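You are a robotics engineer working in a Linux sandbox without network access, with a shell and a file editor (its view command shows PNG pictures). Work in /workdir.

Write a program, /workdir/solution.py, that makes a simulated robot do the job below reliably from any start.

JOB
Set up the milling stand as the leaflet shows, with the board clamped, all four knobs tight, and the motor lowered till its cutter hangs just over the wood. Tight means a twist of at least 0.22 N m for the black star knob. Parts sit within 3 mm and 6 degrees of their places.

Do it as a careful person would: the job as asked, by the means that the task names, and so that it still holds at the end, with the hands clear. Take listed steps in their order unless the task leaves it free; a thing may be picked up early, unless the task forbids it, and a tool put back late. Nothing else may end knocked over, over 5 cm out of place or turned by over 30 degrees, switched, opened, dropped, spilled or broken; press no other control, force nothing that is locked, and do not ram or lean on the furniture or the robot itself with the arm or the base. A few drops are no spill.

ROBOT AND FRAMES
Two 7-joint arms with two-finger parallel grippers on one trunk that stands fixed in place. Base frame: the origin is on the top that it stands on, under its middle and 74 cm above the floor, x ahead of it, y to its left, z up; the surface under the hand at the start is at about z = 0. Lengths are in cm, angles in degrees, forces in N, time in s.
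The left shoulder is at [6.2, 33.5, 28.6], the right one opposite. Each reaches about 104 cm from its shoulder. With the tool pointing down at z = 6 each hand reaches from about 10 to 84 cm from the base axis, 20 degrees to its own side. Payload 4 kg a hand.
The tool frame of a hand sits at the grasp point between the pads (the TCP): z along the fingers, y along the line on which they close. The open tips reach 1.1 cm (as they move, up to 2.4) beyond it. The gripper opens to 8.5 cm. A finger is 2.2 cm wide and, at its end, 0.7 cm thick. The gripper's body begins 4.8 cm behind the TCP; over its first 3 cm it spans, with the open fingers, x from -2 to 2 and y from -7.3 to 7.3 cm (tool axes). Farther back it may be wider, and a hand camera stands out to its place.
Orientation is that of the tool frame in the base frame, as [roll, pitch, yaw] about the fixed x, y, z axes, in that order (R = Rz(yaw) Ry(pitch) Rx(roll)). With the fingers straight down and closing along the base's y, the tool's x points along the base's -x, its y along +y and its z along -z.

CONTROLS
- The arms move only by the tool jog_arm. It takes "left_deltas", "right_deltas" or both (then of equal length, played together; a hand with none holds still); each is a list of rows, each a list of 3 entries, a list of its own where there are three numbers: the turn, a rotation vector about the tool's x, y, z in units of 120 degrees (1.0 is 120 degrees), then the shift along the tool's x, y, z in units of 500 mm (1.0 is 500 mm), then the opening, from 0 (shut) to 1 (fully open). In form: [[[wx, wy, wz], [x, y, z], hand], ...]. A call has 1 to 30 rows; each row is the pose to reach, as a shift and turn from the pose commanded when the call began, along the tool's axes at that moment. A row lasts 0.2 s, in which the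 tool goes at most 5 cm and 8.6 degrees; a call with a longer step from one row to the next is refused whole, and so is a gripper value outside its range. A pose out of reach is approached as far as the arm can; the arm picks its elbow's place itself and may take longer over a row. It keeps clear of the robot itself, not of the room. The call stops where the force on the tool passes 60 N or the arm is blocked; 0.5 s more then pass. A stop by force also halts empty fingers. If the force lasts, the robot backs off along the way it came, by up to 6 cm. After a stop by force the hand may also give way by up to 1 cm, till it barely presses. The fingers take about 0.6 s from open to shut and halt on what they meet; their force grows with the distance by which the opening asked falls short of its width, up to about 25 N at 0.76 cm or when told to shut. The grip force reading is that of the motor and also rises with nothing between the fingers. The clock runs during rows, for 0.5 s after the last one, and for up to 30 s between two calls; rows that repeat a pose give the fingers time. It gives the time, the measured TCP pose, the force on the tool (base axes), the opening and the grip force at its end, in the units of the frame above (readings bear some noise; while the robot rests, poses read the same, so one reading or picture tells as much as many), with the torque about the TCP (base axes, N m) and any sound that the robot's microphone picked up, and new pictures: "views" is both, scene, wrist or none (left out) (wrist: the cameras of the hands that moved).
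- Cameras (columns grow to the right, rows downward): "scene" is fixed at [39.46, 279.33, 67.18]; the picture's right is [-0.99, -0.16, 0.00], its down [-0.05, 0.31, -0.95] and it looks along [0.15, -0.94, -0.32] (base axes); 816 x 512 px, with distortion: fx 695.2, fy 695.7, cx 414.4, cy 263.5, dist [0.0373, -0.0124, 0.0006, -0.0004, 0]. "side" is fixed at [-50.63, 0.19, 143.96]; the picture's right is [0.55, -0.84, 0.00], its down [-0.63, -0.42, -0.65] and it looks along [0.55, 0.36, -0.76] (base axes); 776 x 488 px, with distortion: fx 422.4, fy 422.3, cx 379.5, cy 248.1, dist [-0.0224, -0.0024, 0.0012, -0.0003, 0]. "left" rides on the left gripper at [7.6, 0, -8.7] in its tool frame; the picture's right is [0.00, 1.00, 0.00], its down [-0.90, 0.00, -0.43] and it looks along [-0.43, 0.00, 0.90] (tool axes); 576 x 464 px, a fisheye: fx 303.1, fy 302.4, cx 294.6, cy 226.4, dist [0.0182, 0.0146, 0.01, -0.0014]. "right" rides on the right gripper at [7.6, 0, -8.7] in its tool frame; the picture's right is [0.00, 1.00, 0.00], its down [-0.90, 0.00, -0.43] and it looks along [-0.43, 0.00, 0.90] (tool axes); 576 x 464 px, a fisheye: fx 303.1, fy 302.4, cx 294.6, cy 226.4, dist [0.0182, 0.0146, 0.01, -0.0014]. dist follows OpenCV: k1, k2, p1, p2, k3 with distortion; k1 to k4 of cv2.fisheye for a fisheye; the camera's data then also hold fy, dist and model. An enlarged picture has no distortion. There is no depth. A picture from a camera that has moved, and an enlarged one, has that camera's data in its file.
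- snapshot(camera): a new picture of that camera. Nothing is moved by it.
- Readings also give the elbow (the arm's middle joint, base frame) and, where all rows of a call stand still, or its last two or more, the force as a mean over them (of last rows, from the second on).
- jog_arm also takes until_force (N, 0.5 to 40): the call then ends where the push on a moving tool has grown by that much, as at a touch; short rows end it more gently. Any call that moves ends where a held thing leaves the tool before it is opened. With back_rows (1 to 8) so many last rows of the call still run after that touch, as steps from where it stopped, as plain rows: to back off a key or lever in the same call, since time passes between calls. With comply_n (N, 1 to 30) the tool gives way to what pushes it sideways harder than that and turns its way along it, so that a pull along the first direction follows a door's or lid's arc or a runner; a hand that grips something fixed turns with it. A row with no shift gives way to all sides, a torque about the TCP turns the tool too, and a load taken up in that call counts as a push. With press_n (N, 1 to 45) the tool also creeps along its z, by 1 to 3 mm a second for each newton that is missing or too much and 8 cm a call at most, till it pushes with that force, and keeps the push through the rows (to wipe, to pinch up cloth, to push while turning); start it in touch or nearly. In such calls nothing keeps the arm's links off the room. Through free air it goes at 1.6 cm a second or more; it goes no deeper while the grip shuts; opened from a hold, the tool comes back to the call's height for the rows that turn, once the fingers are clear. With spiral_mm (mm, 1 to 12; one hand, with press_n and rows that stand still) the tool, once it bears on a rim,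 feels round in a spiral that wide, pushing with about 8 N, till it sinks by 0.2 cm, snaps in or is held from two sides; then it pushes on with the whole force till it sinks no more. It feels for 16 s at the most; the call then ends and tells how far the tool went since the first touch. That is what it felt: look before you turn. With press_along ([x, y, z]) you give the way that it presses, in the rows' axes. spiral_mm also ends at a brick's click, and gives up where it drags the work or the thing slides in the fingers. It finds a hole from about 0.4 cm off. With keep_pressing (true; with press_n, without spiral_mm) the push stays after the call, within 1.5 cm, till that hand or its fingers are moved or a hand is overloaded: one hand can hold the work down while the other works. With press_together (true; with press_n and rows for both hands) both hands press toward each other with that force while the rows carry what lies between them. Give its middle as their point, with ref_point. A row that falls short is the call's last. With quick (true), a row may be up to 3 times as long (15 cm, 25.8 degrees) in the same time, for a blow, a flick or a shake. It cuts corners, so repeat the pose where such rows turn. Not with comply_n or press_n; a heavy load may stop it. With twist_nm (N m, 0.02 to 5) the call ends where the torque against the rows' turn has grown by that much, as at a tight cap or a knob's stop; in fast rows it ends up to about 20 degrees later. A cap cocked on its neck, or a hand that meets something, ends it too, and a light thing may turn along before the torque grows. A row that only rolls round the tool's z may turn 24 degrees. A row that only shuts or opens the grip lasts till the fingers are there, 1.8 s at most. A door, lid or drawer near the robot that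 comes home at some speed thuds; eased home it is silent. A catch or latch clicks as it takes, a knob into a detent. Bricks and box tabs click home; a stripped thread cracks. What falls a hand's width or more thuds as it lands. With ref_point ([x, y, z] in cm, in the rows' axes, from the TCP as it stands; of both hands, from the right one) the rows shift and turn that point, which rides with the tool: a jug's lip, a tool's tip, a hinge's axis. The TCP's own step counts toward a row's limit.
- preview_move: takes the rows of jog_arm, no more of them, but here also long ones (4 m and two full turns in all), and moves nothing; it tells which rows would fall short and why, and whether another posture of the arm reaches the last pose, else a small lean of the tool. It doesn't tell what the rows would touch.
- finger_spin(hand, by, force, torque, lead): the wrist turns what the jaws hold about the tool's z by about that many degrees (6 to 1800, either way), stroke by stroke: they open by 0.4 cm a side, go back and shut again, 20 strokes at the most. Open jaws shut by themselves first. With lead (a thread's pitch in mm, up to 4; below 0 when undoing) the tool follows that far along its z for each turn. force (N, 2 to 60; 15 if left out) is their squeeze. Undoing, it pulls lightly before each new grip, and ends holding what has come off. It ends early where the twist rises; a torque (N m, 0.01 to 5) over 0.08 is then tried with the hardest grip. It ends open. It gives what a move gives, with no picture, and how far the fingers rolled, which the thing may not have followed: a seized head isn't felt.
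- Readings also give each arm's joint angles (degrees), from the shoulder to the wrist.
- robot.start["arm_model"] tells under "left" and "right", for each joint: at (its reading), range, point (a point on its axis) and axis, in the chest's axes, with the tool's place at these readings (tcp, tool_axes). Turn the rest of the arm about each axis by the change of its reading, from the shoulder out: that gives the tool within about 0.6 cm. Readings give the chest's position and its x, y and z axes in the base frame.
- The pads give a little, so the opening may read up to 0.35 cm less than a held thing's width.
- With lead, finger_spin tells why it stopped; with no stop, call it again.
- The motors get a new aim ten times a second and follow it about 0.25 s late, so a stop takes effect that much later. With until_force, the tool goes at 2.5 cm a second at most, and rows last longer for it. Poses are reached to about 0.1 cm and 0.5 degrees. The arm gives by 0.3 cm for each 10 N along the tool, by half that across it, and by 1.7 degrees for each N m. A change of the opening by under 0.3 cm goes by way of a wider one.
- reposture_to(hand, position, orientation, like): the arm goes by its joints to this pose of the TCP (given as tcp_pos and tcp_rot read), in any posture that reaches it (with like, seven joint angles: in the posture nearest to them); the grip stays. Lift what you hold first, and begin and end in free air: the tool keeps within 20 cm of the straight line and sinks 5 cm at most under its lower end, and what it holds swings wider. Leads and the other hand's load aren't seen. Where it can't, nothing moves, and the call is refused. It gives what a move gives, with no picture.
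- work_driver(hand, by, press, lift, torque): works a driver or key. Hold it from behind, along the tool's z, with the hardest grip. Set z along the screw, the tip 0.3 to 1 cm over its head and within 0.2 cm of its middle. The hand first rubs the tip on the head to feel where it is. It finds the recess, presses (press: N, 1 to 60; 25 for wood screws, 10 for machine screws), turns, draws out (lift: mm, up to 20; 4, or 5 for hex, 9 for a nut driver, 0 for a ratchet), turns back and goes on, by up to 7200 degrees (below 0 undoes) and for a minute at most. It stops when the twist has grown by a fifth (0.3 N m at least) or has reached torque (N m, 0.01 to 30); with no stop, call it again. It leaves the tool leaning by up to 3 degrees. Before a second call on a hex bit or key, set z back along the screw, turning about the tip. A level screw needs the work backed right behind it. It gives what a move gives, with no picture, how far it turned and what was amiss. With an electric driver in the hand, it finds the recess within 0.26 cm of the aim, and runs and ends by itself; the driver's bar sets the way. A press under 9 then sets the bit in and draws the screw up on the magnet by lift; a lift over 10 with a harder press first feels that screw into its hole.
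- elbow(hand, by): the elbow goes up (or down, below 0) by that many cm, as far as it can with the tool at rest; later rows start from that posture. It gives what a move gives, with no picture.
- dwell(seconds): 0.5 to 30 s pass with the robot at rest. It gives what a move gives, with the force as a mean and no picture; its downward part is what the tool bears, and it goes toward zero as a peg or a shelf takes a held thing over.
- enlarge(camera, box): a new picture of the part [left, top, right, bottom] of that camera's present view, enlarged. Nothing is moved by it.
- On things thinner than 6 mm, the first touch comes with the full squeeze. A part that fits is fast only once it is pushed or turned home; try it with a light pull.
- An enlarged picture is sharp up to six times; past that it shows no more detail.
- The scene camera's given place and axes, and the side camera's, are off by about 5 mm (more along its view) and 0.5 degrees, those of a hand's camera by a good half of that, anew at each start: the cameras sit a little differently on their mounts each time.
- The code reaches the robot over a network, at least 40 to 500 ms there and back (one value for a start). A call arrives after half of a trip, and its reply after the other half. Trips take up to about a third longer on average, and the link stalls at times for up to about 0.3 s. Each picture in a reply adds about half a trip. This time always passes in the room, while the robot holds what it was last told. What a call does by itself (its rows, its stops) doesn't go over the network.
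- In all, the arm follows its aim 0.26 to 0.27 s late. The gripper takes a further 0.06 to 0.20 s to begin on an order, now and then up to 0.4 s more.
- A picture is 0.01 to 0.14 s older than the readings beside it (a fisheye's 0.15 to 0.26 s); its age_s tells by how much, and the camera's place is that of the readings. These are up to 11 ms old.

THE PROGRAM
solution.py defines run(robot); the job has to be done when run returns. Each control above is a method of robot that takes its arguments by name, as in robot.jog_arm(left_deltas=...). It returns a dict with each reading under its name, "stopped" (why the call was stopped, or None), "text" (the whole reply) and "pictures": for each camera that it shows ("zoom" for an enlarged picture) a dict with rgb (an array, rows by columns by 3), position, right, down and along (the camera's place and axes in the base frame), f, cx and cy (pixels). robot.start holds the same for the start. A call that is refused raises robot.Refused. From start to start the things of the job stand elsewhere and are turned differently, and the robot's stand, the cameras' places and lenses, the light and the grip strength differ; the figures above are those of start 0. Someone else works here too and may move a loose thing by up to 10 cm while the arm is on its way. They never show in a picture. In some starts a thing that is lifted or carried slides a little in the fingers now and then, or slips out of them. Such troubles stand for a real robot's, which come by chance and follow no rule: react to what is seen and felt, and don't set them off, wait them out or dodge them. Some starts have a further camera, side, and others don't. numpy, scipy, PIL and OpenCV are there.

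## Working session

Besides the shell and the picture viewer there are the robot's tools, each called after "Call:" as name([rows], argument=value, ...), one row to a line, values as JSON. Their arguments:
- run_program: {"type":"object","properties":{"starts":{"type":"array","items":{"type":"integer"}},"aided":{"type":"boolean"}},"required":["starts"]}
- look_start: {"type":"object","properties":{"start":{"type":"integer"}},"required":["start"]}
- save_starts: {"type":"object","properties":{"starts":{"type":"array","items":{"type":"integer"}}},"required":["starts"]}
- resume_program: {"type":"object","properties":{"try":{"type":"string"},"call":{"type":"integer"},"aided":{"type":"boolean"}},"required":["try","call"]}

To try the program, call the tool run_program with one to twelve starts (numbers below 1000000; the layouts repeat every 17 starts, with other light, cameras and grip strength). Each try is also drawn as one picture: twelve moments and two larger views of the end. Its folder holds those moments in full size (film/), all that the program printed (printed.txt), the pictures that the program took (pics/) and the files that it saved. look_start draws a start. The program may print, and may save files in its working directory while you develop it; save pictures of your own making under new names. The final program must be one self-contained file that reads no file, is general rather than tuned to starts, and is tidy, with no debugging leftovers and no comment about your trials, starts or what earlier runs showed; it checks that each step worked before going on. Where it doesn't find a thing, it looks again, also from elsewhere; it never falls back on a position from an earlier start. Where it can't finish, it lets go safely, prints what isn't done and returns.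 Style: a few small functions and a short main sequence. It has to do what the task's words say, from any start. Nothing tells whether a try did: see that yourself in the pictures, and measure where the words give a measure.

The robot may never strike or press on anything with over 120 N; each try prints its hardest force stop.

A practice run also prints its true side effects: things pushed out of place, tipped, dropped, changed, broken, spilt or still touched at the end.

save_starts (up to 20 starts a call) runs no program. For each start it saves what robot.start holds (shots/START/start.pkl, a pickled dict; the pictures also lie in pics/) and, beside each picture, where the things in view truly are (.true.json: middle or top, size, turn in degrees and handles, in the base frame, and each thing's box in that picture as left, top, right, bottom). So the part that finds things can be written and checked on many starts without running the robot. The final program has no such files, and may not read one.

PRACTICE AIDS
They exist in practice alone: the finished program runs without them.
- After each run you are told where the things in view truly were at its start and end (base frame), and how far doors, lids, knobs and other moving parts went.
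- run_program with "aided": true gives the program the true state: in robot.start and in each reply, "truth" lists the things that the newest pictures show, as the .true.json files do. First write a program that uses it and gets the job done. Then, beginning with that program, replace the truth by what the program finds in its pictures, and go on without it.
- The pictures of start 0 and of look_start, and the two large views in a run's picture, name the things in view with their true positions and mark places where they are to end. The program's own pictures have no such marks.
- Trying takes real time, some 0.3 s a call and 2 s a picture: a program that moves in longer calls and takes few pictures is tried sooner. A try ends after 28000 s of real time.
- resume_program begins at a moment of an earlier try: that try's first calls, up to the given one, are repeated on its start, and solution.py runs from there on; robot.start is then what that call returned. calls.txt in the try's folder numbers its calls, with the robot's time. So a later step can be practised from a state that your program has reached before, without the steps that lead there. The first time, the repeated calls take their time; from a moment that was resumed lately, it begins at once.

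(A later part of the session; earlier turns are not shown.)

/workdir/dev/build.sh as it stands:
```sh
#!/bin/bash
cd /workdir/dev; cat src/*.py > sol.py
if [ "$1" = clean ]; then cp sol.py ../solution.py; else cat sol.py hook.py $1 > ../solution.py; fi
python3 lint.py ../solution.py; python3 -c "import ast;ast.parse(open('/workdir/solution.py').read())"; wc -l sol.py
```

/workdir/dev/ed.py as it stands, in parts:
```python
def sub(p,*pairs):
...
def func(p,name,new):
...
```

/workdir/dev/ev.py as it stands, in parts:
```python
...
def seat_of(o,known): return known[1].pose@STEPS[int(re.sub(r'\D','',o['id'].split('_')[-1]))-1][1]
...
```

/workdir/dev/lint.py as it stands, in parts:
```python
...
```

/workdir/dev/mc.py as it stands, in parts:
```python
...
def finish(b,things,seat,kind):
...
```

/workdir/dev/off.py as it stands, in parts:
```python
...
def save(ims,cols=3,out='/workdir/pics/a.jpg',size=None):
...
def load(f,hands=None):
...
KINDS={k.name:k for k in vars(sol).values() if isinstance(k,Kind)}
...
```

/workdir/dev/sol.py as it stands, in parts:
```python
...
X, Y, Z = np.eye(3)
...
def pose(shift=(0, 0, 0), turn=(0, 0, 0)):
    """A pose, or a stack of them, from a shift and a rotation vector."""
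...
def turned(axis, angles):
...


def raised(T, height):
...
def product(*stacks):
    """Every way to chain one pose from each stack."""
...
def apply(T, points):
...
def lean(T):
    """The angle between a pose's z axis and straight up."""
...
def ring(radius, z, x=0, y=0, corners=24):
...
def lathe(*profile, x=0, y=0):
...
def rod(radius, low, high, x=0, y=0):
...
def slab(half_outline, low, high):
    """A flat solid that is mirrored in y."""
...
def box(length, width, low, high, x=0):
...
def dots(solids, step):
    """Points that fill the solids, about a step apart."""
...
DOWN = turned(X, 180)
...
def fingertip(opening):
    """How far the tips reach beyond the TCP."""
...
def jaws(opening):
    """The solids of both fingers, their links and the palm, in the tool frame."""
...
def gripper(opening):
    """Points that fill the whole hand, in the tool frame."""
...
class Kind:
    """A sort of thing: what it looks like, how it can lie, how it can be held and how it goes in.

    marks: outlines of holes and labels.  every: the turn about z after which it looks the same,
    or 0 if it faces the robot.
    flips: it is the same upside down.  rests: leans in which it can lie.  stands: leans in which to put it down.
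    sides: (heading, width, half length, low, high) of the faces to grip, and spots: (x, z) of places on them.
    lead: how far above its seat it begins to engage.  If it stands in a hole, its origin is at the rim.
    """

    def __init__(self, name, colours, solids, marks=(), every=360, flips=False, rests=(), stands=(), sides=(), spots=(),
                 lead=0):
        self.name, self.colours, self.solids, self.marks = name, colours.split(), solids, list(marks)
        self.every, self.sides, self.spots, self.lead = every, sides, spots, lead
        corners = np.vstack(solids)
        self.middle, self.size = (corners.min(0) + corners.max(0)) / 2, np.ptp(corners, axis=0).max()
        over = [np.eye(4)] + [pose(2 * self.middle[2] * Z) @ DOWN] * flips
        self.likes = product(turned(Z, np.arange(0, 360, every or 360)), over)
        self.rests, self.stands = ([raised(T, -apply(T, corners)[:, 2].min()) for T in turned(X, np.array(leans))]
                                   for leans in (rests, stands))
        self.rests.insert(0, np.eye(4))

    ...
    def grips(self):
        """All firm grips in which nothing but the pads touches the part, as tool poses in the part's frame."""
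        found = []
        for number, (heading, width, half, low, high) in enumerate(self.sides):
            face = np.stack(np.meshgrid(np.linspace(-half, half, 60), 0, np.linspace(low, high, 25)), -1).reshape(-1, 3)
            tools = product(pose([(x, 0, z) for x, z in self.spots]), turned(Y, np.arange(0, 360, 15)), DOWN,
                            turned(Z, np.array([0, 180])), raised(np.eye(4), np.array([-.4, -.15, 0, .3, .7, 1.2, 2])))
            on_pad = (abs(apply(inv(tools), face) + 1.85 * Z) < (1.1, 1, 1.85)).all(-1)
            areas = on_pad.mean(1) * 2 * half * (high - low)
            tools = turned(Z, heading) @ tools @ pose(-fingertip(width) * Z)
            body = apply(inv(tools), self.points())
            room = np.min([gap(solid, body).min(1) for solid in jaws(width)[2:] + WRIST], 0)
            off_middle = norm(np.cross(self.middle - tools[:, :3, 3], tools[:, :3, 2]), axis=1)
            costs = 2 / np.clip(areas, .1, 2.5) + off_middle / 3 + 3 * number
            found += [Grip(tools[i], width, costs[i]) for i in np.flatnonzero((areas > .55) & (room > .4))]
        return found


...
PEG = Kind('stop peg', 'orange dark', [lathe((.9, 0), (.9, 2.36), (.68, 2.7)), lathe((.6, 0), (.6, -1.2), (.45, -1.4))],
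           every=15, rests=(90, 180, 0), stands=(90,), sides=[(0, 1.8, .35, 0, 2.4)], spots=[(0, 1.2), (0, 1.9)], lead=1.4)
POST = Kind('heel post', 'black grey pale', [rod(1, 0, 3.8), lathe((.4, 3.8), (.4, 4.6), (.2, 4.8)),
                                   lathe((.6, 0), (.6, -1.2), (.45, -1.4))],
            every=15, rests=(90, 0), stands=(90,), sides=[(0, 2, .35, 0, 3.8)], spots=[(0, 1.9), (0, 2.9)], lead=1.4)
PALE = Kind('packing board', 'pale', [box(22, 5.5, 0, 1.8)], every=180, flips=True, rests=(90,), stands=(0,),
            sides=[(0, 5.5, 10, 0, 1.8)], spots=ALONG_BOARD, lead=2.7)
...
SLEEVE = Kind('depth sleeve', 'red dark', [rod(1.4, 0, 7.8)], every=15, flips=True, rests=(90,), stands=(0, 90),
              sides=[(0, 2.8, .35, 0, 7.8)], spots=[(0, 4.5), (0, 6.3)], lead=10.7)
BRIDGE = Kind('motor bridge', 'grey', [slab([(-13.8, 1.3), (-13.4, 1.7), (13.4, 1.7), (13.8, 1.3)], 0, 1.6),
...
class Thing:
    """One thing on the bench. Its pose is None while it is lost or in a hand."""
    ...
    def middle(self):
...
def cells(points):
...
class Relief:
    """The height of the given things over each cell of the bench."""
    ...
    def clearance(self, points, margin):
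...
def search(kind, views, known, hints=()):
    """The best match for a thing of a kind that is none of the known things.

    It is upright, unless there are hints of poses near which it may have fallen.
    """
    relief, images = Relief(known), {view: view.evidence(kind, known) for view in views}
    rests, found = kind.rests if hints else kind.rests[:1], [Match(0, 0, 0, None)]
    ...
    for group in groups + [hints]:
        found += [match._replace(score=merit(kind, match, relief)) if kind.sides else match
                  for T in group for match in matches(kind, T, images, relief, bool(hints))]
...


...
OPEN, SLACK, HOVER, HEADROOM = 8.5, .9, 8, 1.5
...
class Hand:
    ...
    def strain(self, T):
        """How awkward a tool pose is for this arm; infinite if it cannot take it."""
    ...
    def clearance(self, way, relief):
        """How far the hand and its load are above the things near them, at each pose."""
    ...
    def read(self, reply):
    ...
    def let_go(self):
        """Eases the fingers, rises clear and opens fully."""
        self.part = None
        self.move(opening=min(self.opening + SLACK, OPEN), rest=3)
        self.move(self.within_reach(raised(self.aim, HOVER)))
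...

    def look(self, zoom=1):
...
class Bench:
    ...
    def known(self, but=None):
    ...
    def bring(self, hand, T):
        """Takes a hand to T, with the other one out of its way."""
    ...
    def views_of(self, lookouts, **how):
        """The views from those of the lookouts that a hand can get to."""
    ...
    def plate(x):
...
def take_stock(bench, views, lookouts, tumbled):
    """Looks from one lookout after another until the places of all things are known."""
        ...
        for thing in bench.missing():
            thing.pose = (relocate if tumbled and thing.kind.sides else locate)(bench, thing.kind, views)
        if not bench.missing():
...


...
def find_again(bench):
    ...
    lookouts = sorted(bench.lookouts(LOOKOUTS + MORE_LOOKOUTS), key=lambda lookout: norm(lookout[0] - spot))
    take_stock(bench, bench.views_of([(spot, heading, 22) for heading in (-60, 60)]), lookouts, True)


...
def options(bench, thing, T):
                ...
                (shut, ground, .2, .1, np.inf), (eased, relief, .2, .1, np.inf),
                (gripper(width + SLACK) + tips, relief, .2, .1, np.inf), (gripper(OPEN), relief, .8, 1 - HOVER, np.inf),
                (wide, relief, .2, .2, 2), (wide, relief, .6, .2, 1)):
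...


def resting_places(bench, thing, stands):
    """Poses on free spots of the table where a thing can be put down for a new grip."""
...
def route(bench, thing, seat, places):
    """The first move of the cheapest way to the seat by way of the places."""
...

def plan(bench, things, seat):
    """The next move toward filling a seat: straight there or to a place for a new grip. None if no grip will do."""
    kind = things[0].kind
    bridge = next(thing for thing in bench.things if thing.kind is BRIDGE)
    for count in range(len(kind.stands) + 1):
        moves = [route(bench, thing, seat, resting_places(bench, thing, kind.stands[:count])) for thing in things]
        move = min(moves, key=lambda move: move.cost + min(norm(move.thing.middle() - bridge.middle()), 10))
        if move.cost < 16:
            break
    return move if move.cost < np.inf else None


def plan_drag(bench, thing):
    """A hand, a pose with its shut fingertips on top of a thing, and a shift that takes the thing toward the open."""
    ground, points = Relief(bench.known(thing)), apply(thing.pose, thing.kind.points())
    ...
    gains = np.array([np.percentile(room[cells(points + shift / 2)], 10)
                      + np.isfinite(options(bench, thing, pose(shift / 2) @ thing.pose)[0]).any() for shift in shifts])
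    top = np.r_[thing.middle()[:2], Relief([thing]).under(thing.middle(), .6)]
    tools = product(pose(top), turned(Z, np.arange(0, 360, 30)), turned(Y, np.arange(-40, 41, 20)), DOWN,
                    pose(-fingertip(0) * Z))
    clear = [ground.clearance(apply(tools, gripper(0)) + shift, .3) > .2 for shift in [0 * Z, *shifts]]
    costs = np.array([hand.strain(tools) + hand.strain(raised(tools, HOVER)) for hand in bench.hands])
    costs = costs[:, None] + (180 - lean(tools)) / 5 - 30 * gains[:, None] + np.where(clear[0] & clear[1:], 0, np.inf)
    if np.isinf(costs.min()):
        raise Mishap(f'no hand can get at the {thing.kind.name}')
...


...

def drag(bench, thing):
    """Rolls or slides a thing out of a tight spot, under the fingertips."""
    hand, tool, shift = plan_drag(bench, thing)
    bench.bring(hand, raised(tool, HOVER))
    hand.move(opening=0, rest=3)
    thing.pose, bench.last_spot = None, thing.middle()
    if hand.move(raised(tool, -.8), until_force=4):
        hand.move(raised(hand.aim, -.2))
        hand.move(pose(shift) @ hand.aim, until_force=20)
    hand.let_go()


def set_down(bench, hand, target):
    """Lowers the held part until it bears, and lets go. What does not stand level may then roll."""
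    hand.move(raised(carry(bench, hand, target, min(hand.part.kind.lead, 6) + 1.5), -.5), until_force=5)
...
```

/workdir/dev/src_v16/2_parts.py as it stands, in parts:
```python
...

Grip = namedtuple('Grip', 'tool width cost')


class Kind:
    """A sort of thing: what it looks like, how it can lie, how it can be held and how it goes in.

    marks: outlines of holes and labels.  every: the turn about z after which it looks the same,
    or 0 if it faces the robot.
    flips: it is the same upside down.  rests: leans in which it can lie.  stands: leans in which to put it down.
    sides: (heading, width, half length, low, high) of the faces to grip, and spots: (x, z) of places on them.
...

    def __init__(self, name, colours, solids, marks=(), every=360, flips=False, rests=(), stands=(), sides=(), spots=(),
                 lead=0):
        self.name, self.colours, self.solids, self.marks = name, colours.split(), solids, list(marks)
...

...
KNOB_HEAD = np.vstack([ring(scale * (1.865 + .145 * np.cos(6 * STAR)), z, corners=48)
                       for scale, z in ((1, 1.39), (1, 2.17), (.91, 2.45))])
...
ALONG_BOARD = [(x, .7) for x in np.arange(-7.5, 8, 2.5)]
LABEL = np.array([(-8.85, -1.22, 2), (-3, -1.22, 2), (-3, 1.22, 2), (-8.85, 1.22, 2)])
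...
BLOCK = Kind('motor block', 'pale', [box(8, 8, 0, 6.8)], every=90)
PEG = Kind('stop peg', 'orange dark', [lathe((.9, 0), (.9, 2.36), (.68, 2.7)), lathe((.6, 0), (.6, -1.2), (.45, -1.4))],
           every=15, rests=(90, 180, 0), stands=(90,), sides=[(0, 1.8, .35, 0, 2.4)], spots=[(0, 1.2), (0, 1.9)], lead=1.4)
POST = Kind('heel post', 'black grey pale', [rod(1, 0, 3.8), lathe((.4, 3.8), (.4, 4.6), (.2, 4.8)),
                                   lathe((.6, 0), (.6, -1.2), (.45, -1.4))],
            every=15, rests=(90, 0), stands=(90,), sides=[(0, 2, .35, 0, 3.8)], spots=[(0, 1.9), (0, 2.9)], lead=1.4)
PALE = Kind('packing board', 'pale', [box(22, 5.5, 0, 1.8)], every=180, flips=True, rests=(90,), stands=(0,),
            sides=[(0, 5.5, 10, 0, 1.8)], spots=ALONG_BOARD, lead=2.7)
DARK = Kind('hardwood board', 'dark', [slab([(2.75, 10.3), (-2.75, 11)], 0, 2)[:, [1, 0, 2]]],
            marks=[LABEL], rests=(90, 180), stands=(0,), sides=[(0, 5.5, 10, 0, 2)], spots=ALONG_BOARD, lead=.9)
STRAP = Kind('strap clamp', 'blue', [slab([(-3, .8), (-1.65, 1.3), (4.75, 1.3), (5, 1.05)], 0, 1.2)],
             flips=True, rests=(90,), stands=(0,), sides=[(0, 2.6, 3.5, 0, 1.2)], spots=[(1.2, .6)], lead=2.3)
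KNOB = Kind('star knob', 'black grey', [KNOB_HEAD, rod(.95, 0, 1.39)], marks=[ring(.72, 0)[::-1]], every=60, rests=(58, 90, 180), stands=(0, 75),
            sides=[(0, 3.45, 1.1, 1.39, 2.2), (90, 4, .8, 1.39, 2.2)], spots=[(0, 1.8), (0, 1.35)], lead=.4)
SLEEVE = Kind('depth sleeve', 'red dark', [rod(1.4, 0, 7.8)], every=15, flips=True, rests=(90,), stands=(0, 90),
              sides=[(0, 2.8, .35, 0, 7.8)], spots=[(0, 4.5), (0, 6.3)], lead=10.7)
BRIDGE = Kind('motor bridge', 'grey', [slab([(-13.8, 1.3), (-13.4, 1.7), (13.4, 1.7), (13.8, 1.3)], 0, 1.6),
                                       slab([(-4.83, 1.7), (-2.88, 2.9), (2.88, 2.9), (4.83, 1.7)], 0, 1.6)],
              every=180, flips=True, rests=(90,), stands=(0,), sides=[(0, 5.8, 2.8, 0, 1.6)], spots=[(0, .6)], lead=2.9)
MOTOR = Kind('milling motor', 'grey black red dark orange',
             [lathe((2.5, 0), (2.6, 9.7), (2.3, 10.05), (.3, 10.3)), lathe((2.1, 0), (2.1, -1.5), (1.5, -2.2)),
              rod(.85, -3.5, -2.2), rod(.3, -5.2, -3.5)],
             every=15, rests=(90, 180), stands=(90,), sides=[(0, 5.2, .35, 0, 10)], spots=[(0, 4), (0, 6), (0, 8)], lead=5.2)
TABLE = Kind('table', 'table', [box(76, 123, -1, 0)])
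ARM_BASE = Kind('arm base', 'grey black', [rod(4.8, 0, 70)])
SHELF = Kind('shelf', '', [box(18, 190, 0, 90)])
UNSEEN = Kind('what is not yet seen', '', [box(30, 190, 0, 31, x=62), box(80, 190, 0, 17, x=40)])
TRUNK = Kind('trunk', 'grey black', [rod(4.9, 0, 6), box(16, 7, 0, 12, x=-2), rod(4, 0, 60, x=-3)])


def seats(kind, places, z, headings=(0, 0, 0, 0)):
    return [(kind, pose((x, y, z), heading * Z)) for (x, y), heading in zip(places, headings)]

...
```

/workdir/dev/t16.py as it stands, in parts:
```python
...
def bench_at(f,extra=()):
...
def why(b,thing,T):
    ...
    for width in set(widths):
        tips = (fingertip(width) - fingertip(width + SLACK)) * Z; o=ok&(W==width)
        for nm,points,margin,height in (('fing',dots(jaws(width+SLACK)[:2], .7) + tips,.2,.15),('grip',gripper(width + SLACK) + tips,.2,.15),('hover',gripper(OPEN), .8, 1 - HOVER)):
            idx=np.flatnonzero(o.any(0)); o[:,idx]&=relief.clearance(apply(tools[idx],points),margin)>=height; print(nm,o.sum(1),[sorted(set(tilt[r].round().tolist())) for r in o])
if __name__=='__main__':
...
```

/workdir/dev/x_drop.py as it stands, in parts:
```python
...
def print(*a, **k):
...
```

```bash
cd /workdir/dev && export OMP_NUM_THREADS=1 OPENBLAS_NUM_THREADS=1 && cat > t41.py <<'E'
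from mc import *
from ev import seat_of
import t16,re
R=pickle.load(open('evall.pkl','rb'))
def case(i):
    o,ns,out=R[i]; m=out[-1]; kind=KINDS[o['kind']]
    th=Thing(kind,m.pose); b=t16.bench_at(o['views'][:5][-1],[th]); return o,m,b,th,seat_of(o,b.things)
def one(i):
    if R[i][2][-1].score<.4: return None
    o,m,b,th,seat=case(i); T=th.pose; t0=time.process_time()
    ok,txt=finish(b,[th],seat,th.kind)
    return ok,'drag' in txt,f"{o['id'][4:]} {th.kind.name[-5:]} {apply(inv(b.plate.pose),Thing(th.kind,T).middle()[None])[0].round(1).tolist()} ln{lean(T):.0f}{txt} {time.process_time()-t0:.0f}s"
if __name__=='__main__':
    sel=[i for i,r in enumerate(R) if re.search(sys.argv[1],r[0]['id']+' '+r[0]['kind'])]; n=0
    for r in Pool(2).imap(one,sel):
        if r: n+=1
        if r and (not r[0] or r[1] or len(sel)<30): print(r[2],flush=True)
    print(n)
E
python3 - <<'E'
from ed import *
sub(2,'''    sides: (heading, width, half length, low, high) of the faces to grip, and spots: (x, z) of places on them.
''','''    sides: (heading, width, half length, low, high) of the faces to grip, and spots: (x, z) of places on them.
    ends: the radius of the end faces, if it can also be pinched along its z.
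''','''sides=(), spots=(),
                 lead=0):''','''sides=(), spots=(),
                 ends=0, lead=0):''','''        self.every, self.sides, self.spots, self.lead = every, sides, spots, lead
''','''        self.every, self.lead = every, lead
''','''        over = [np.eye(4)]''','''        self.sides = [(turned(Z, heading), spots, *face) for heading, *face in sides]
        if ends:
            self.sides.append((pose(self.middle, 90 * X), [(0, 0)], np.ptp(corners[:, 2]), ends, -ends, ends))
        over = [np.eye(4)]''','for number, (heading, width, half, low, high) in enumerate(self.sides)','for number, (frame, spots, width, half, low, high) in enumerate(self.sides)',
'for x, z in self.spots]','for x, z in spots]','tools = turned(Z, heading) @ tools','tools = frame @ tools',
'spots=[(0, 1.2), (0, 1.9)], lead=1.4)','spots=[(0, 1.2), (0, 1.9)],\n           ends=.5, lead=1.4)',
'spots=[(0, 1.9), (0, 2.9)], lead=1.4)','spots=[(0, 1.9), (0, 2.9)],\n            ends=.5, lead=1.4)',
'spots=[(0, 4.5), (0, 6.3)], lead=10.7','spots=[(0, 4.5), (0, 6.3)], ends=1.2, lead=10.7')
sub(6,'''        tips = (fingertip(width) - fingertip(width + SLACK)) * Z
        shut, eased, wide = (dots(jaws(width + slack)[:2], .7) + tips * (slack > 0) for slack in (0, SLACK, SLACK + 1.2))
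''','''        slack = min(SLACK, OPEN - width)
        tips = (fingertip(width) - fingertip(width + slack)) * Z
        shut, eased, wide = (dots(jaws(width + more)[:2], .7) + tips * (more > 0) for more in (0, slack, slack + 1.2))
''','(gripper(width + SLACK) + tips','(gripper(width + slack) + tips')
E
time timeout 575 python3 t41.py .
```

```text
1003_6 board [-4.8, 18.6, 3.1] ln169 drag[3. 0.]t20 drag[3. 0.]t20 drag[0. 2.]t0 drag[-3.  0.]t0 drag[3. 0.]t20 drag[-3.  0.]t0 drag[3. 0.]t20 drag[-3.  0.]t0 LOOP 28s
1003_9 clamp [19.1, 2.5, 0.6] ln0 drag[-1.  3.]t20 l15>15 2s
1004_7  post [20.3, 22.2, 2.9] ln50 drag[0. 3.]t20 l27>45 12s
1006_13 leeve [7.1, -9.2, 3.4] ln90 drag[ 3. -2.]t20 r45>45 42s
1007_1 p peg [16.3, 21.4, 0.9] ln90 drag[-2. -3.]t20 r45>45 12s
1007_1n p peg [14.2, 38.2, 1.1] ln89 drag[3. 0.]t20 drag[3. 0.]t20 drag[3. 0.]t0 drag[3. 1.]t0 l20>15 l45>45 32s
1007_9 clamp [13.6, -0.2, 0.6] ln0 drag[2. 3.]t0 l0>0 2s
1007_10 clamp [10.2, 32.4, 0.6] ln0 drag[-3.  0.]t0 l0>0 2s
1007_11  knob [16.8, -0.7, 1.4] ln53 drag[-3.  0.]t0 l7>60 l0>0 19s
1008_9 clamp [16.8, -5.0, 0.6] ln0 drag[-2.  0.]t0 drag[0. 3.]t0 r15>15 4s
1008_12  knob [5.4, -11.8, 3.2] ln180 drag[ 3. -2.]t0 drag[-0. -3.]t0 drag[ 3. -2.]t0 l45>60 l28>30 l0>0 41s
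1008_16  knob [-21.9, -19.1, 1.2] ln180 drag[3. 0.]t0 l45>60 r28>30 r0>0 30s
1010_6 board [-5.0, 9.5, 4.2] ln27 drag[-3.  2.]t0 drag[3. 1.]t0 drag[ 3. -2.]t0 drag[2. 3.]t0 drag[0. 3.]t0 drag[-3.  2.]t0 drag[3. 0.]t0 drag[-3.  0.]t0 LOOP 21s
1010_9 clamp [12.6, 42.1, 0.6] ln0 drag[-3.  2.]t0 drag[-3. -1.]t0 drag[-3.  0.]t0 drag[-3.  0.]t0 drag[-3.  0.]t0 drag[-3.  0.]t0 drag[-3.  0.]t0 drag[ 1. -3.]t0 LOOP 19s
1010_17  knob [8.2, -0.6, 3.2] ln180 drag[2. 3.]t20 r45>60 l28>30 r0>0 28s
1011_1 p peg [12.3, -5.2, 0.9] ln90 drag[3. 0.]t0 drag[2. 0.]t0 l0>0 l45>45 26s
1011_10 clamp [12.3, 13.1, 0.6] ln0 INF 2s
1011_16  knob [-12.8, -23.1, 1.2] ln180 drag[3. 0.]t0 l45>60 r28>30 r0>0 30s
1012_9 clamp [16.6, 19.2, 0.6] ln0 drag[ 1. -1.]t0 r45>45 r0>0 3s
1013_15 ridge [8.4, -25.8, 3.2] ln91 drag[3. 0.]t0 drag[3. 0.]t0 drag[-3.  0.]t0 drag[3. 0.]t0 drag[-3.  0.]t0 drag[3. 0.]t0 drag[-3.  0.]t0 drag[3. 0.]t0 LOOP 15s
1014_6 board [17.4, 11.8, 1.0] ln180 drag[-3.  0.]t0 drag[ 3. -2.]t0 drag[-3.  2.]t0 drag[ 3. -2.]t0 drag[-3.  2.]t0 drag[ 3. -2.]t0 drag[-3.  2.]t0 drag[ 3. -2.]t0 LOOP 18s
1014_9 clamp [11.8, 39.7, 0.6] ln0 drag[-3. -1.]t0 l0>0 2s
1014_11  knob [8.3, -20.8, 1.2] ln52 drag[ 3. -2.]t0 drag[3. 0.]t0 l8>15 l28>30 l0>0 29s
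1014_12  knob [8.3, -20.8, 1.3] ln52 drag[ 3. -2.]t0 drag[3. 0.]t0 r8>15 r28>30 r0>0 29s
138
real	8m52.230s
user	16m34.847s
sys	0m40.875s
```

```bash
cd /workdir/dev && export OMP_NUM_THREADS=1 OPENBLAS_NUM_THREADS=1 && cat > t42.py <<'E'
from t41 import *
ims=[]
for name in sys.argv[1:]:
    i=[i for i,r in enumerate(R) if r[0]['id'][4:]==name][0]; o,m,b,th,seat=case(i)
    g=Relief(b.known(th)).map; t=Relief([th]).map; c=cells(th.middle()); k=80
    im=cv2.applyColorMap((np.sqrt(np.clip(g/20,0,1))*255).astype(np.uint8),cv2.COLORMAP_VIRIDIS)[...,::-1].copy(); im[t>0]=(255,60,60)
    im=np.pad(im,((k,k),(k,k),(0,0)))[c[0]:c[0]+2*k,c[1]:c[1]+2*k]; im=cv2.resize(im[::-1,::-1],None,fx=1.5,fy=1.5,interpolation=0)
    cv2.putText(im,name+f' {lean(th.pose):.0f}',(3,14),0,.5,(255,255,255)); ims.append(im[::-1,::-1])
save(ims,6)
E
python3 t42.py 1003_6 1003_9 1004_7 1006_13 1007_1 1007_1n 1007_9 1007_10 1007_11 1008_9 1008_12 1008_16 1010_6 1010_9 1010_17 1011_1 1011_10 1011_16 1012_9 1013_15 1014_6 1014_9 1014_11 1014_12
```

```text
(no output)
```

View /workdir/pics/a.jpg

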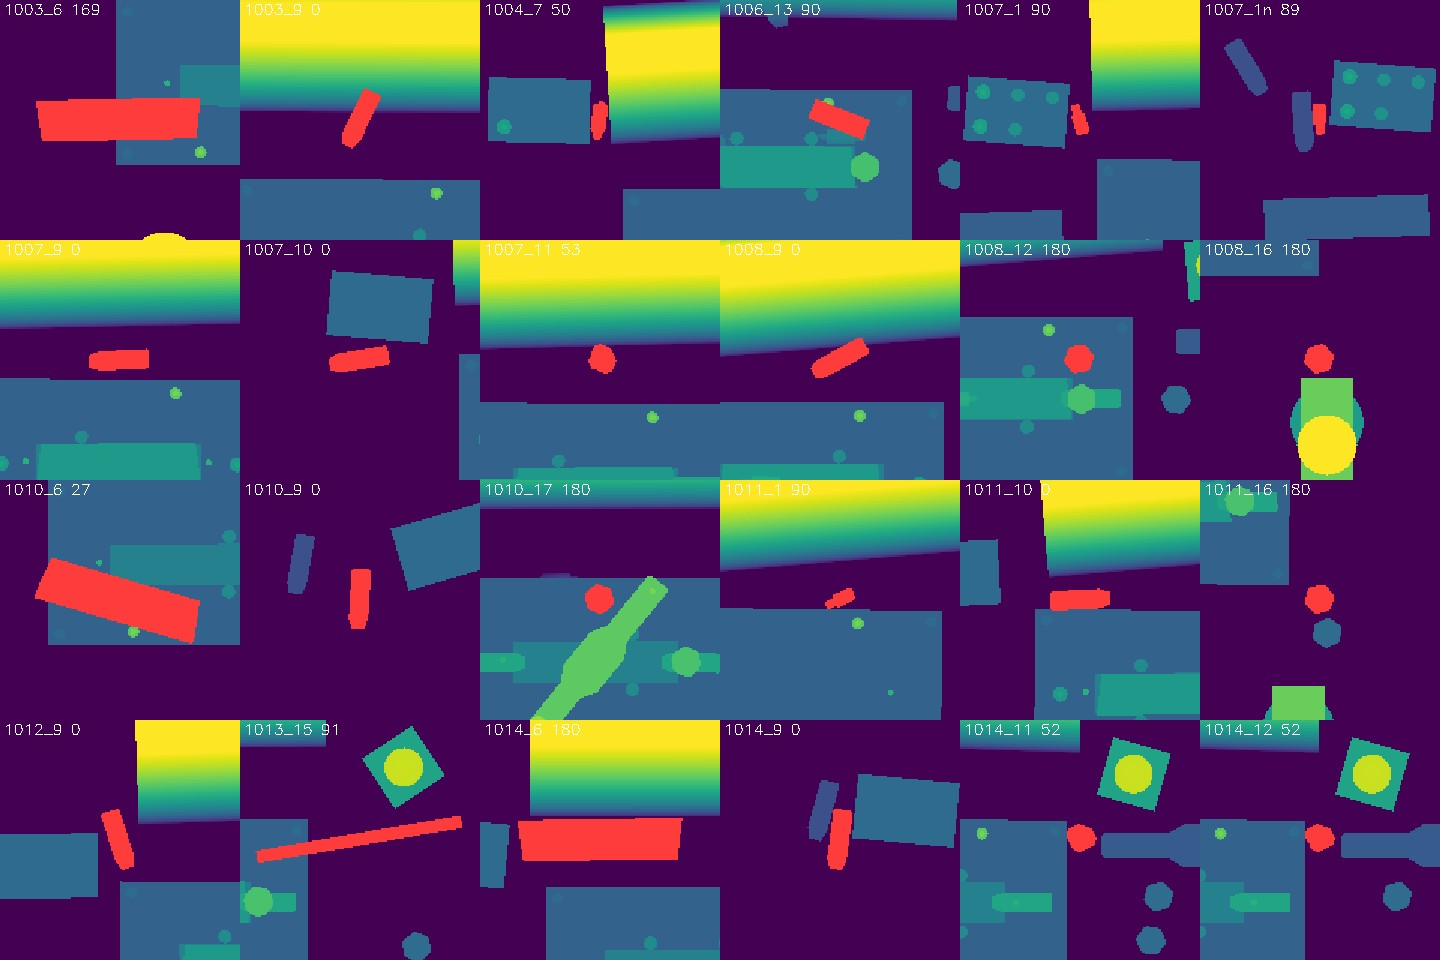

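```bash
cd /workdir/dev && export OMP_NUM_THREADS=1 OPENBLAS_NUM_THREADS=1 && python3 - <<'E'
from ed import *
import re
p='src/2_parts.py'; s=open(p).read()
a=s.index("PEG = Kind("); b=s.index("TABLE = Kind(")
s=s[:a]+'''PEG = Kind('stop peg', 'orange dark',
           [lathe((.9, 0), (.9, 2.36), (.68, 2.7)), lathe((.6, 0), (.6, -1.2), (.45, -1.4))],
           every=15, rests=(90, 180, 0), stands=(90,), lead=1.4,
           faces=[Faces(1.8, .35, 0, 2.4, [(0, 1.2), (0, 1.9)]), ends(.5, -1.4, 2.7)])
POST = Kind('heel post', 'black grey pale',
            [rod(1, 0, 3.8), lathe((.4, 3.8), (.4, 4.6), (.2, 4.8)), lathe((.6, 0), (.6, -1.2), (.45, -1.4))],
            every=15, rests=(90, 0), stands=(90,), lead=1.4,
            faces=[Faces(2, .35, 0, 3.8, [(0, 1.9), (0, 2.9)]), ends(.5, -1.4, 4.8)])
PALE = Kind('packing board', 'pale', [box(22, 5.5, 0, 1.8)], every=180, flips=True, rests=(90,), stands=(0,), lead=2.7,
            faces=[Faces(5.5, 10, 0, 1.8, ALONG_BOARD)])
DARK = Kind('hardwood board', 'dark', [slab([(2.75, 10.3), (-2.75, 11)], 0, 2)[:, [1, 0, 2]]], marks=[LABEL],
            rests=(90, 180), stands=(0,), lead=.9, faces=[Faces(5.5, 10, 0, 2, ALONG_BOARD)])
STRAP = Kind('strap clamp', 'blue', [slab([(-3, .8), (-1.65, 1.3), (4.75, 1.3), (5, 1.05)], 0, 1.2)],
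             flips=True, rests=(90,), stands=(0,), lead=2.3,
             faces=[Faces(2.6, 4, 0, 1.2, [(1.2, .6)]), Faces(2.6, 4, 0, 1.2, [(-1, .6), (3.4, .6)]),
                    Faces(8, .8, 0, 1.2, [(0, .6)], pose(X, 90 * Z))])
KNOB = Kind('star knob', 'black grey', [KNOB_HEAD, rod(.95, 0, 1.39)], marks=[ring(.72, 0)[::-1]],
            every=60, rests=(58, 90, 180), stands=(0, 75), lead=.4,
            faces=[Faces(3.45, 1.1, 1.39, 2.2, [(0, 1.8), (0, 1.35)]),
                   Faces(4, .8, 1.39, 2.2, [(0, 1.8), (0, 1.35)], turned(Z, 90))])
SLEEVE = Kind('depth sleeve', 'red dark', [rod(1.4, 0, 7.8)], every=15, flips=True, rests=(90,), stands=(0, 90),
              lead=10.7, faces=[Faces(2.8, .35, 0, 7.8, [(0, 4.5), (0, 6.3)]), ends(1.2, 0, 7.8)])
BRIDGE = Kind('motor bridge', 'grey', [slab([(-13.8, 1.3), (-13.4, 1.7), (13.4, 1.7), (13.8, 1.3)], 0, 1.6),
                                       slab([(-4.83, 1.7), (-2.88, 2.9), (2.88, 2.9), (4.83, 1.7)], 0, 1.6)],
              every=180, flips=True, rests=(90,), stands=(0,), lead=2.9,
              faces=[Faces(5.8, 2.8, 0, 1.6, [(0, .6)]), Faces(3.4, 13, 0, 1.6, [(-7, .6), (7, .6)])])
MOTOR = Kind('milling motor', 'grey black red dark orange',
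             [lathe((2.5, 0), (2.6, 9.7), (2.3, 10.05), (.3, 10.3)), lathe((2.1, 0), (2.1, -1.5), (1.5, -2.2)),
              rod(.85, -3.5, -2.2), rod(.3, -5.2, -3.5)],
             every=15, rests=(90, 180), stands=(90,), lead=5.2, faces=[Faces(5.2, .35, 0, 10, [(0, 4), (0, 6), (0, 8)])])
'''+s[b:]
s=s.replace(", Faces(3.4, 13, 0, 1.6, [(-7, .6), (7, .6)])","")
open(p,'w').write(s)
sub(2,'''Grip = namedtuple('Grip', 'tool width cost')
''','''Grip = namedtuple('Grip', 'tool width cost')
# Two opposite faces, a width apart along the y of a frame. They span +-half in x and low to high in z.
# The spots are places (x, z) to grip them.
Faces = namedtuple('Faces', 'width half low high spots frame', defaults=[np.eye(4)])


def ends(radius, low, high):
    return Faces(high - low, radius, -radius, radius, [(0, 0)], pose((low + high) / 2 * Z, 90 * X))
''','''    sides: (heading, width, half length, low, high) of the faces to grip, and spots: (x, z) of places on them.
    ends: the radius of the end faces, if it can also be pinched along its z.
''','''    faces: where to grip it, the best first.
''','''stands=(), sides=(), spots=(),
                 ends=0, lead=0):''','''stands=(), lead=0, faces=()):''','''        self.every, self.lead = every, lead
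''','''        self.every, self.lead, self.faces = every, lead, faces
''','''        self.sides = [(turned(Z, heading), spots, *face) for heading, *face in sides]
        if ends:
            self.sides.append((pose(self.middle, 90 * X), [(0, 0)], np.ptp(corners[:, 2]), ends, -ends, ends))
''','','(frame, spots, width, half, low, high) in enumerate(self.sides)','(width, half, low, high, spots, frame) in enumerate(self.faces)')
sub(3,'if kind.sides else','if kind.faces else')
sub(5,'thing.kind.sides','thing.kind.faces')
func(6,'plan','''
def plan(bench, things, seat):
    """The next move toward filling a seat: straight there or to a place for a new grip. None if no grip will do."""
    kind = things[0].kind
    bridge = next(thing for thing in bench.things if thing.kind is BRIDGE)
    as_it_lies = min(kind.rests, key=lambda rest: abs(lean(rest) - lean(things[0].pose)))
    stands = kind.stands + [as_it_lies] * (kind is KNOB and lean(as_it_lies) > 1)
    for count in range(len(stands) + 1):
        moves = [route(bench, thing, seat, resting_places(bench, thing, stands[:count])) for thing in things]
        move = min(moves, key=lambda move: move.cost + min(norm(move.thing.middle() - bridge.middle()), 10))
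        if move.cost < (16 if count < len(kind.stands) else np.inf):
            break
    return move if move.cost < np.inf else None
''')
E
grep -n "sides" src/*.py | head; time python3 t41.py '(1003_9|1007_9|1007_10|1007_11|1008_9|1008_12|1008_16|1010_17|1011_10|1011_16|1012_9|1014_9|1014_11|1006_13|1007_1|1011_1) '
```

```text
src/3_vision.py:91:    sides = []
src/3_vision.py:97:        sides.append((loop, lengths, normals, (flat[1:] * normals).sum(1)))
src/3_vision.py:98:    step, rows = max(sum(side[1].sum() for side in sides) / 130, 1.5), []
src/3_vision.py:99:    for number, (loop, lengths, normals, _) in enumerate(sides):
src/3_vision.py:104:        free = [(flat @ side[2].T - side[3]).max(1) > 1 for n, side in enumerate(sides[:len(flats)]) if n != number]
src/5_bench.py:116:    """The pose of a thing that may have tumbled, once it has been looked at closely from three sides; or None."""
1003_9 clamp [19.1, 2.5, 0.6] ln0 r0>0 1s
1006_13 leeve [7.1, -9.2, 3.4] ln90 drag[ 3. -2.]t20 r45>45 42s
1007_1 p peg [16.3, 21.4, 0.9] ln90 drag[-2. -3.]t20 r45>45 11s
1007_9 clamp [13.6, -0.2, 0.6] ln0 drag[2. 3.]t0 l0>0 3s
1007_10 clamp [10.2, 32.4, 0.6] ln0 l0>0 0smultiprocessing.pool.RemoteTraceback: 
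"""
Traceback (most recent call last):
  File "/workdir/dev/t41.py", line 11, in one
    ok,txt=finish(b,[th],seat,th.kind)
           ~~~~~~^^^^^^^^^^^^^^^^^^^^^
  File "/workdir/dev/mc.py", line 8, in finish
    m=plan(b,things,seat)
  File "/workdir/dev/sol.py", line 963, in plan
    stands = kind.stands + [as_it_lies] * (kind is KNOB and lean(as_it_lies) > 1)
                           ~~~~~~~~~~~~~^~~~~~~~~~~~~~~~~~~~~~~~~~~~~~~~~~~~~~~~~
TypeError: can't multiply sequence by non-int of type 'numpy.bool'
"""

The above exception was the direct cause of the following exception:

Traceback (most recent call last):
  File "/workdir/dev/t41.py", line 15, in <module>
    for r in Pool(2).imap(one,sel):
             ~~~~~~~~~~~~^^^^^^^^^
TypeError: can't multiply sequence by non-int of type 'numpy.bool'

real	0m43.767s
user	1m17.341s
sys	0m7.491s
```

```bash
cd /workdir/dev && export OMP_NUM_THREADS=1 OPENBLAS_NUM_THREADS=1 && python3 - <<'E'
from ed import *
sub(6,'''    as_it_lies = min(kind.rests, key=lambda rest: abs(lean(rest) - lean(things[0].pose)))
    stands = kind.stands + [as_it_lies] * (kind is KNOB and lean(as_it_lies) > 1)
''','''    stands = kind.stands + [rest for rest in KNOB.rests[1:] if kind is KNOB and abs(lean(rest) - lean(things[0].pose)) < 16]
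''')
E
cat > t43.py <<'E'
from t41 import *
def why(b,thing,T):
    kind=thing.kind; ground=Relief(b.known(thing)); relief=Relief(b.known(thing) + [Thing(thing.kind, T)])
    grips, widths, grip_costs = map(np.array, zip(*kind.grips()))
    tools = product(T, kind.likes, grips); W=np.resize(widths,len(tools)); tilt=180-lean(tools)
    live=(tilt<66)&(tools[:,2,3]>1)
    ok=np.array([np.isfinite(h.strain(tools)+h.strain(raised(tools,max(HOVER,kind.lead+2)))) for h in b.hands])&live
    for width in set(widths):
        slack = min(SLACK, OPEN - width); tips = (fingertip(width) - fingertip(width + slack)) * Z; o=ok&(W==width); s=f' w{width:.1f} all {(W==width).sum()} live {(live&(W==width)).sum()} reach {o.sum(1)}'
        for nm,points,ar,margin,height in (('shut',dots(jaws(width)[:2], .7),ground,.2,.1),('fing',dots(jaws(width+slack)[:2], .7) + tips,relief,.2,.1),('grip',gripper(width + slack) + tips,relief,.2,.1),('hover',gripper(OPEN),relief, .8, 1 - HOVER)):
            idx=np.flatnonzero(o.any(0)); o[:,idx]&=ar.clearance(apply(tools[idx],points),margin)>=height; s+=f' {nm} {o.sum(1)}'
        print(s)
for name in sys.argv[1:]:
    i=[i for i,r in enumerate(R) if r[0]['id'][4:]==name][0]; o,m,b,th,seat=case(i); print(name); why(b,th,th.pose)
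E
python3 t43.py 1007_9 1007_1 1006_13 1011_10 1011_1 1011_16 1014_11 1008_12 1010_17 1007_11 1008_16 1007_1n
```

```text
1007_9
 w8.0 all 576 live 136 reach [102  80] shut [36 32] fing [0 0] grip [0 0] hover [0 0]
 w2.6 all 1336 live 508 reach [368 464] shut [0 0] fing [0 0] grip [0 0] hover [0 0]
1007_1
 w1.8 all 12336 live 2856 reach [1788 1518] shut [0 0] fing [0 0] grip [0 0] hover [0 0]
 w4.1 all 4608 live 1728 reach [1344 1344] shut [0 0] fing [0 0] grip [0 0] hover [0 0]
1006_13
 w2.8 all 19776 live 5716 reach [2051 3504] shut [ 0 16] fing [0 0] grip [0 0] hover [0 0]
 w7.8 all 16128 live 6048 reach [3264 2016] shut [  0 720] fing [  0 720] grip [0 0] hover [0 0]
1011_10
 w8.0 all 576 live 136 reach [40 32] shut [0 0] fing [0 0] grip [0 0] hover [0 0]
 w2.6 all 1336 live 508 reach [462 232] shut [0 0] fing [0 0] grip [0 0] hover [0 0]
1011_1
 w1.8 all 12336 live 2856 reach [1752 1552] shut [0 0] fing [0 0] grip [0 0] hover [0 0]
 w4.1 all 4608 live 1728 reach [1440  960] shut [0 0] fing [0 0] grip [0 0] hover [0 0]
1011_16
 w3.5 all 3492 live 996 reach [652 480] shut [137 103] fing [136 102] grip [115  83] hover [115  83]
 w4.0 all 2928 live 804 reach [442 446] shut [41 36] fing [40 35] grip [30 30] hover [30 30]
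1014_11
 w3.5 all 3492 live 1316 reach [354 976] shut [0 0] fing [0 0] grip [0 0] hover [0 0]
 w4.0 all 2928 live 1016 reach [400 800] shut [0 0] fing [0 0] grip [0 0] hover [0 0]
1008_12
 w3.5 all 3492 live 1104 reach [748 792] shut [78 92] fing [54 68] grip [0 0] hover [0 0]
 w4.0 all 2928 live 912 reach [602 628] shut [45 53] fing [37 45] grip [10 12] hover [8 8]
1010_17
 w3.5 all 3492 live 1104 reach [598 670] shut [76 64] fing [56 52] grip [14 10] hover [2 0]
 w4.0 all 2928 live 912 reach [616 526] shut [36 30] fing [32 26] grip [8 4] hover [8 4]
1007_11
 w3.5 all 3492 live 1264 reach [542 960] shut [96 84] fing [4 4] grip [0 0] hover [0 0]
 w4.0 all 2928 live 1056 reach [356 840] shut [0 0] fing [0 0] grip [0 0] hover [0 0]
1008_16
 w3.5 all 3492 live 996 reach [502 490] shut [53 53] fing [50 50] grip [24 24] hover [12 12]
 w4.0 all 2928 live 804 reach [372 448] shut [30 32] fing [30 32] grip [4 6] hover [4 6]
1007_1n
 w1.8 all 12336 live 2856 reach [1782  994] shut [0 0] fing [0 0] grip [0 0] hover [0 0]
 w4.1 all 4608 live 1728 reach [1440  768] shut [0 0] fing [0 0] grip [0 0] hover [0 0]
```

```bash
cd /workdir/dev && export OMP_NUM_THREADS=1 OPENBLAS_NUM_THREADS=1 && python3 - <<'E'
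from ed import *
sub(6,'''        slack = min(SLACK, OPEN - width)
        tips = (fingertip(width) - fingertip(width + slack)) * Z
        shut, eased, wide = (dots(jaws(width + more)[:2], .7) + tips * (more > 0) for more in (0, slack, slack + 1.2))
''','''        tips = (fingertip(width) - fingertip(width + SLACK)) * Z
        shut, eased, wide = (dots(jaws(width + slack)[:2], .7) + tips * (slack > 0) for slack in (0, SLACK, SLACK + 1.2))
''','(gripper(width + slack) + tips','(gripper(width + SLACK) + tips',
'''for shift in shifts])
    top =''','''for shift in shifts])
    gains += np.random.default_rng(len(bench.tried)).normal(size=len(shifts)) * min(len(bench.tried) / 8, 1)
    top =''')
sub(2,'radius, [(0, 0)], pose(','radius, [(0, 0), (.6, 0)], pose(')
func(7,'drag','''
def drag(bench, thing):
    """Rolls or slides a thing out of a tight spot, under the fingertips."""
    hand, tool, shift = plan_drag(bench, thing)
    bench.tried.append((hand, tool))
    hand.move(opening=0, rest=3)
    bench.bring(hand, raised(tool, HOVER))
    thing.pose, bench.last_spot = None, thing.middle()
    if hand.move(raised(tool, -.8), until_force=4):
        hand.move(raised(hand.aim, -.2))
        hand.move(pose(shift) @ hand.aim, until_force=20)
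    hand.move(raised(hand.aim, HOVER))
    hand.let_go()
''')
sub(4,"self.move(opening=min(self.opening + SLACK, OPEN), rest=3)","self.move(opening=self.opening + SLACK, rest=3)")
sub(5,'''    take_stock(bench, bench.views_of([(spot, heading, 22) for heading in (-60, 60)]), lookouts, True)''',
'''    views = bench.views_of([(spot, heading, 22) for heading in (-60, 60)])
    take_stock(bench, views or [hand.look() for hand in bench.hands], lookouts, True)''')
E
time python3 t41.py '(1007_9|1007_11|1008_9|1008_12|1008_16|1010_17|1011_10|1011_16|1012_9|1014_9|1014_11|1006_13|1007_1|1007_1n|1011_1) '
```

```text
1006_13 leeve [7.1, -9.2, 3.4] ln90 drag[ 3. -2.]t20 r45>45 66s
1007_1 p peg [16.3, 21.4, 0.9] ln90 drag[-2. -3.]t20 r45>45 15s
1007_1n p peg [14.2, 38.2, 1.1] ln89 drag[2. 0.]t20 drag[3. 0.]t20 drag[3. 0.]t0 drag[3. 0.]t0 drag[3. 0.]t0 l1>0 l45>45 49s
1007_9 clamp [13.6, -0.2, 0.6] ln0 l0>0 3s
1007_11  knob [16.8, -0.7, 1.4] ln53 drag[-3.  0.]t0 l7>60 l0>0 23s
1008_9 clamp [16.8, -5.0, 0.6] ln0 l30>30 2s
1008_12  knob [5.4, -11.8, 3.2] ln180 l0>0 l45>60 l28>30 l0>0 24s
1008_16  knob [-21.9, -19.1, 1.2] ln180 l30>30 l45>60 r28>30 r0>0 34s
1010_17  knob [8.2, -0.6, 3.2] ln180 r15>15 r45>60 l28>30 r0>0 31s
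1011_1 p peg [12.3, -5.2, 0.9] ln90 drag[3. 0.]t0 drag[ 1. -1.]t0 l0>0 l45>45 35s
1011_10 clamp [12.3, 13.1, 0.6] ln0 INF 3s
1011_16  knob [-12.8, -23.1, 1.2] ln180 l0>0 l45>60 r28>30 r0>0 37s
1012_9 clamp [16.6, 19.2, 0.6] ln0 l15>15 2s
1014_9 clamp [11.8, 39.7, 0.6] ln0 l0>0 0s
1014_11  knob [8.3, -20.8, 1.2] ln52 drag[ 3. -2.]t0 drag[3. 0.]t0 l8>15 l28>30 l0>0 41s
15
real	3m25.728s
user	5m48.628s
sys	0m17.603s
```

```bash
cd /workdir/dev && export OMP_NUM_THREADS=1 OPENBLAS_NUM_THREADS=1 && python3 - <<'E'
from ed import *
sub(6,'''    tools = product(pose(top), turned(Z, np.arange(0, 360, 30)), turned(Y, np.arange(-40, 41, 20)), DOWN,
                    pose(-fingertip(0) * Z))
''','''    tools = product(pose(top), turned(Z, np.arange(0, 360, 30)), pose([0 * X, .6 * X, -.6 * X]),
                    turned(Y, np.arange(-40, 41, 20)), DOWN, pose(-fingertip(0) * Z))
    aside = norm(apply(tools, fingertip(0) * Z[None])[:, 0] - top, axis=1)
''','''    costs = costs[:, None] + (180 - lean(tools)) / 5 - 30 * gains[:, None] + np.where(clear[0] & clear[1:], 0, np.inf)
''','''    costs += (180 - lean(tools)) / 5 + 10 * aside
    costs = costs[:, None] - 30 * gains[:, None] + np.where(clear[0] & clear[1:], 0, np.inf)
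''')
E
python3 t41.py '(1011_10|1007_1n) '; ./build.sh
```

```text
1007_1n p peg [14.2, 38.2, 1.1] ln89 drag[2. 0.]t20 drag[3. 0.]t20 drag[3. 0.]t0 drag[3. 0.]t0 drag[3. 0.]t0 l1>0 l45>45 56s
1011_10 clamp [12.3, 13.1, 0.6] ln0 drag[2. 3.]t20 r30>30 r15>15 7s
2
unused half in jaws
unused side in jaws
unused body in grips
unused costs in grips
unused nearest in __init__
unused reach in fit
unused top in hunches
unused points in guesses
unused room in plan_drag
1167 sol.py
```

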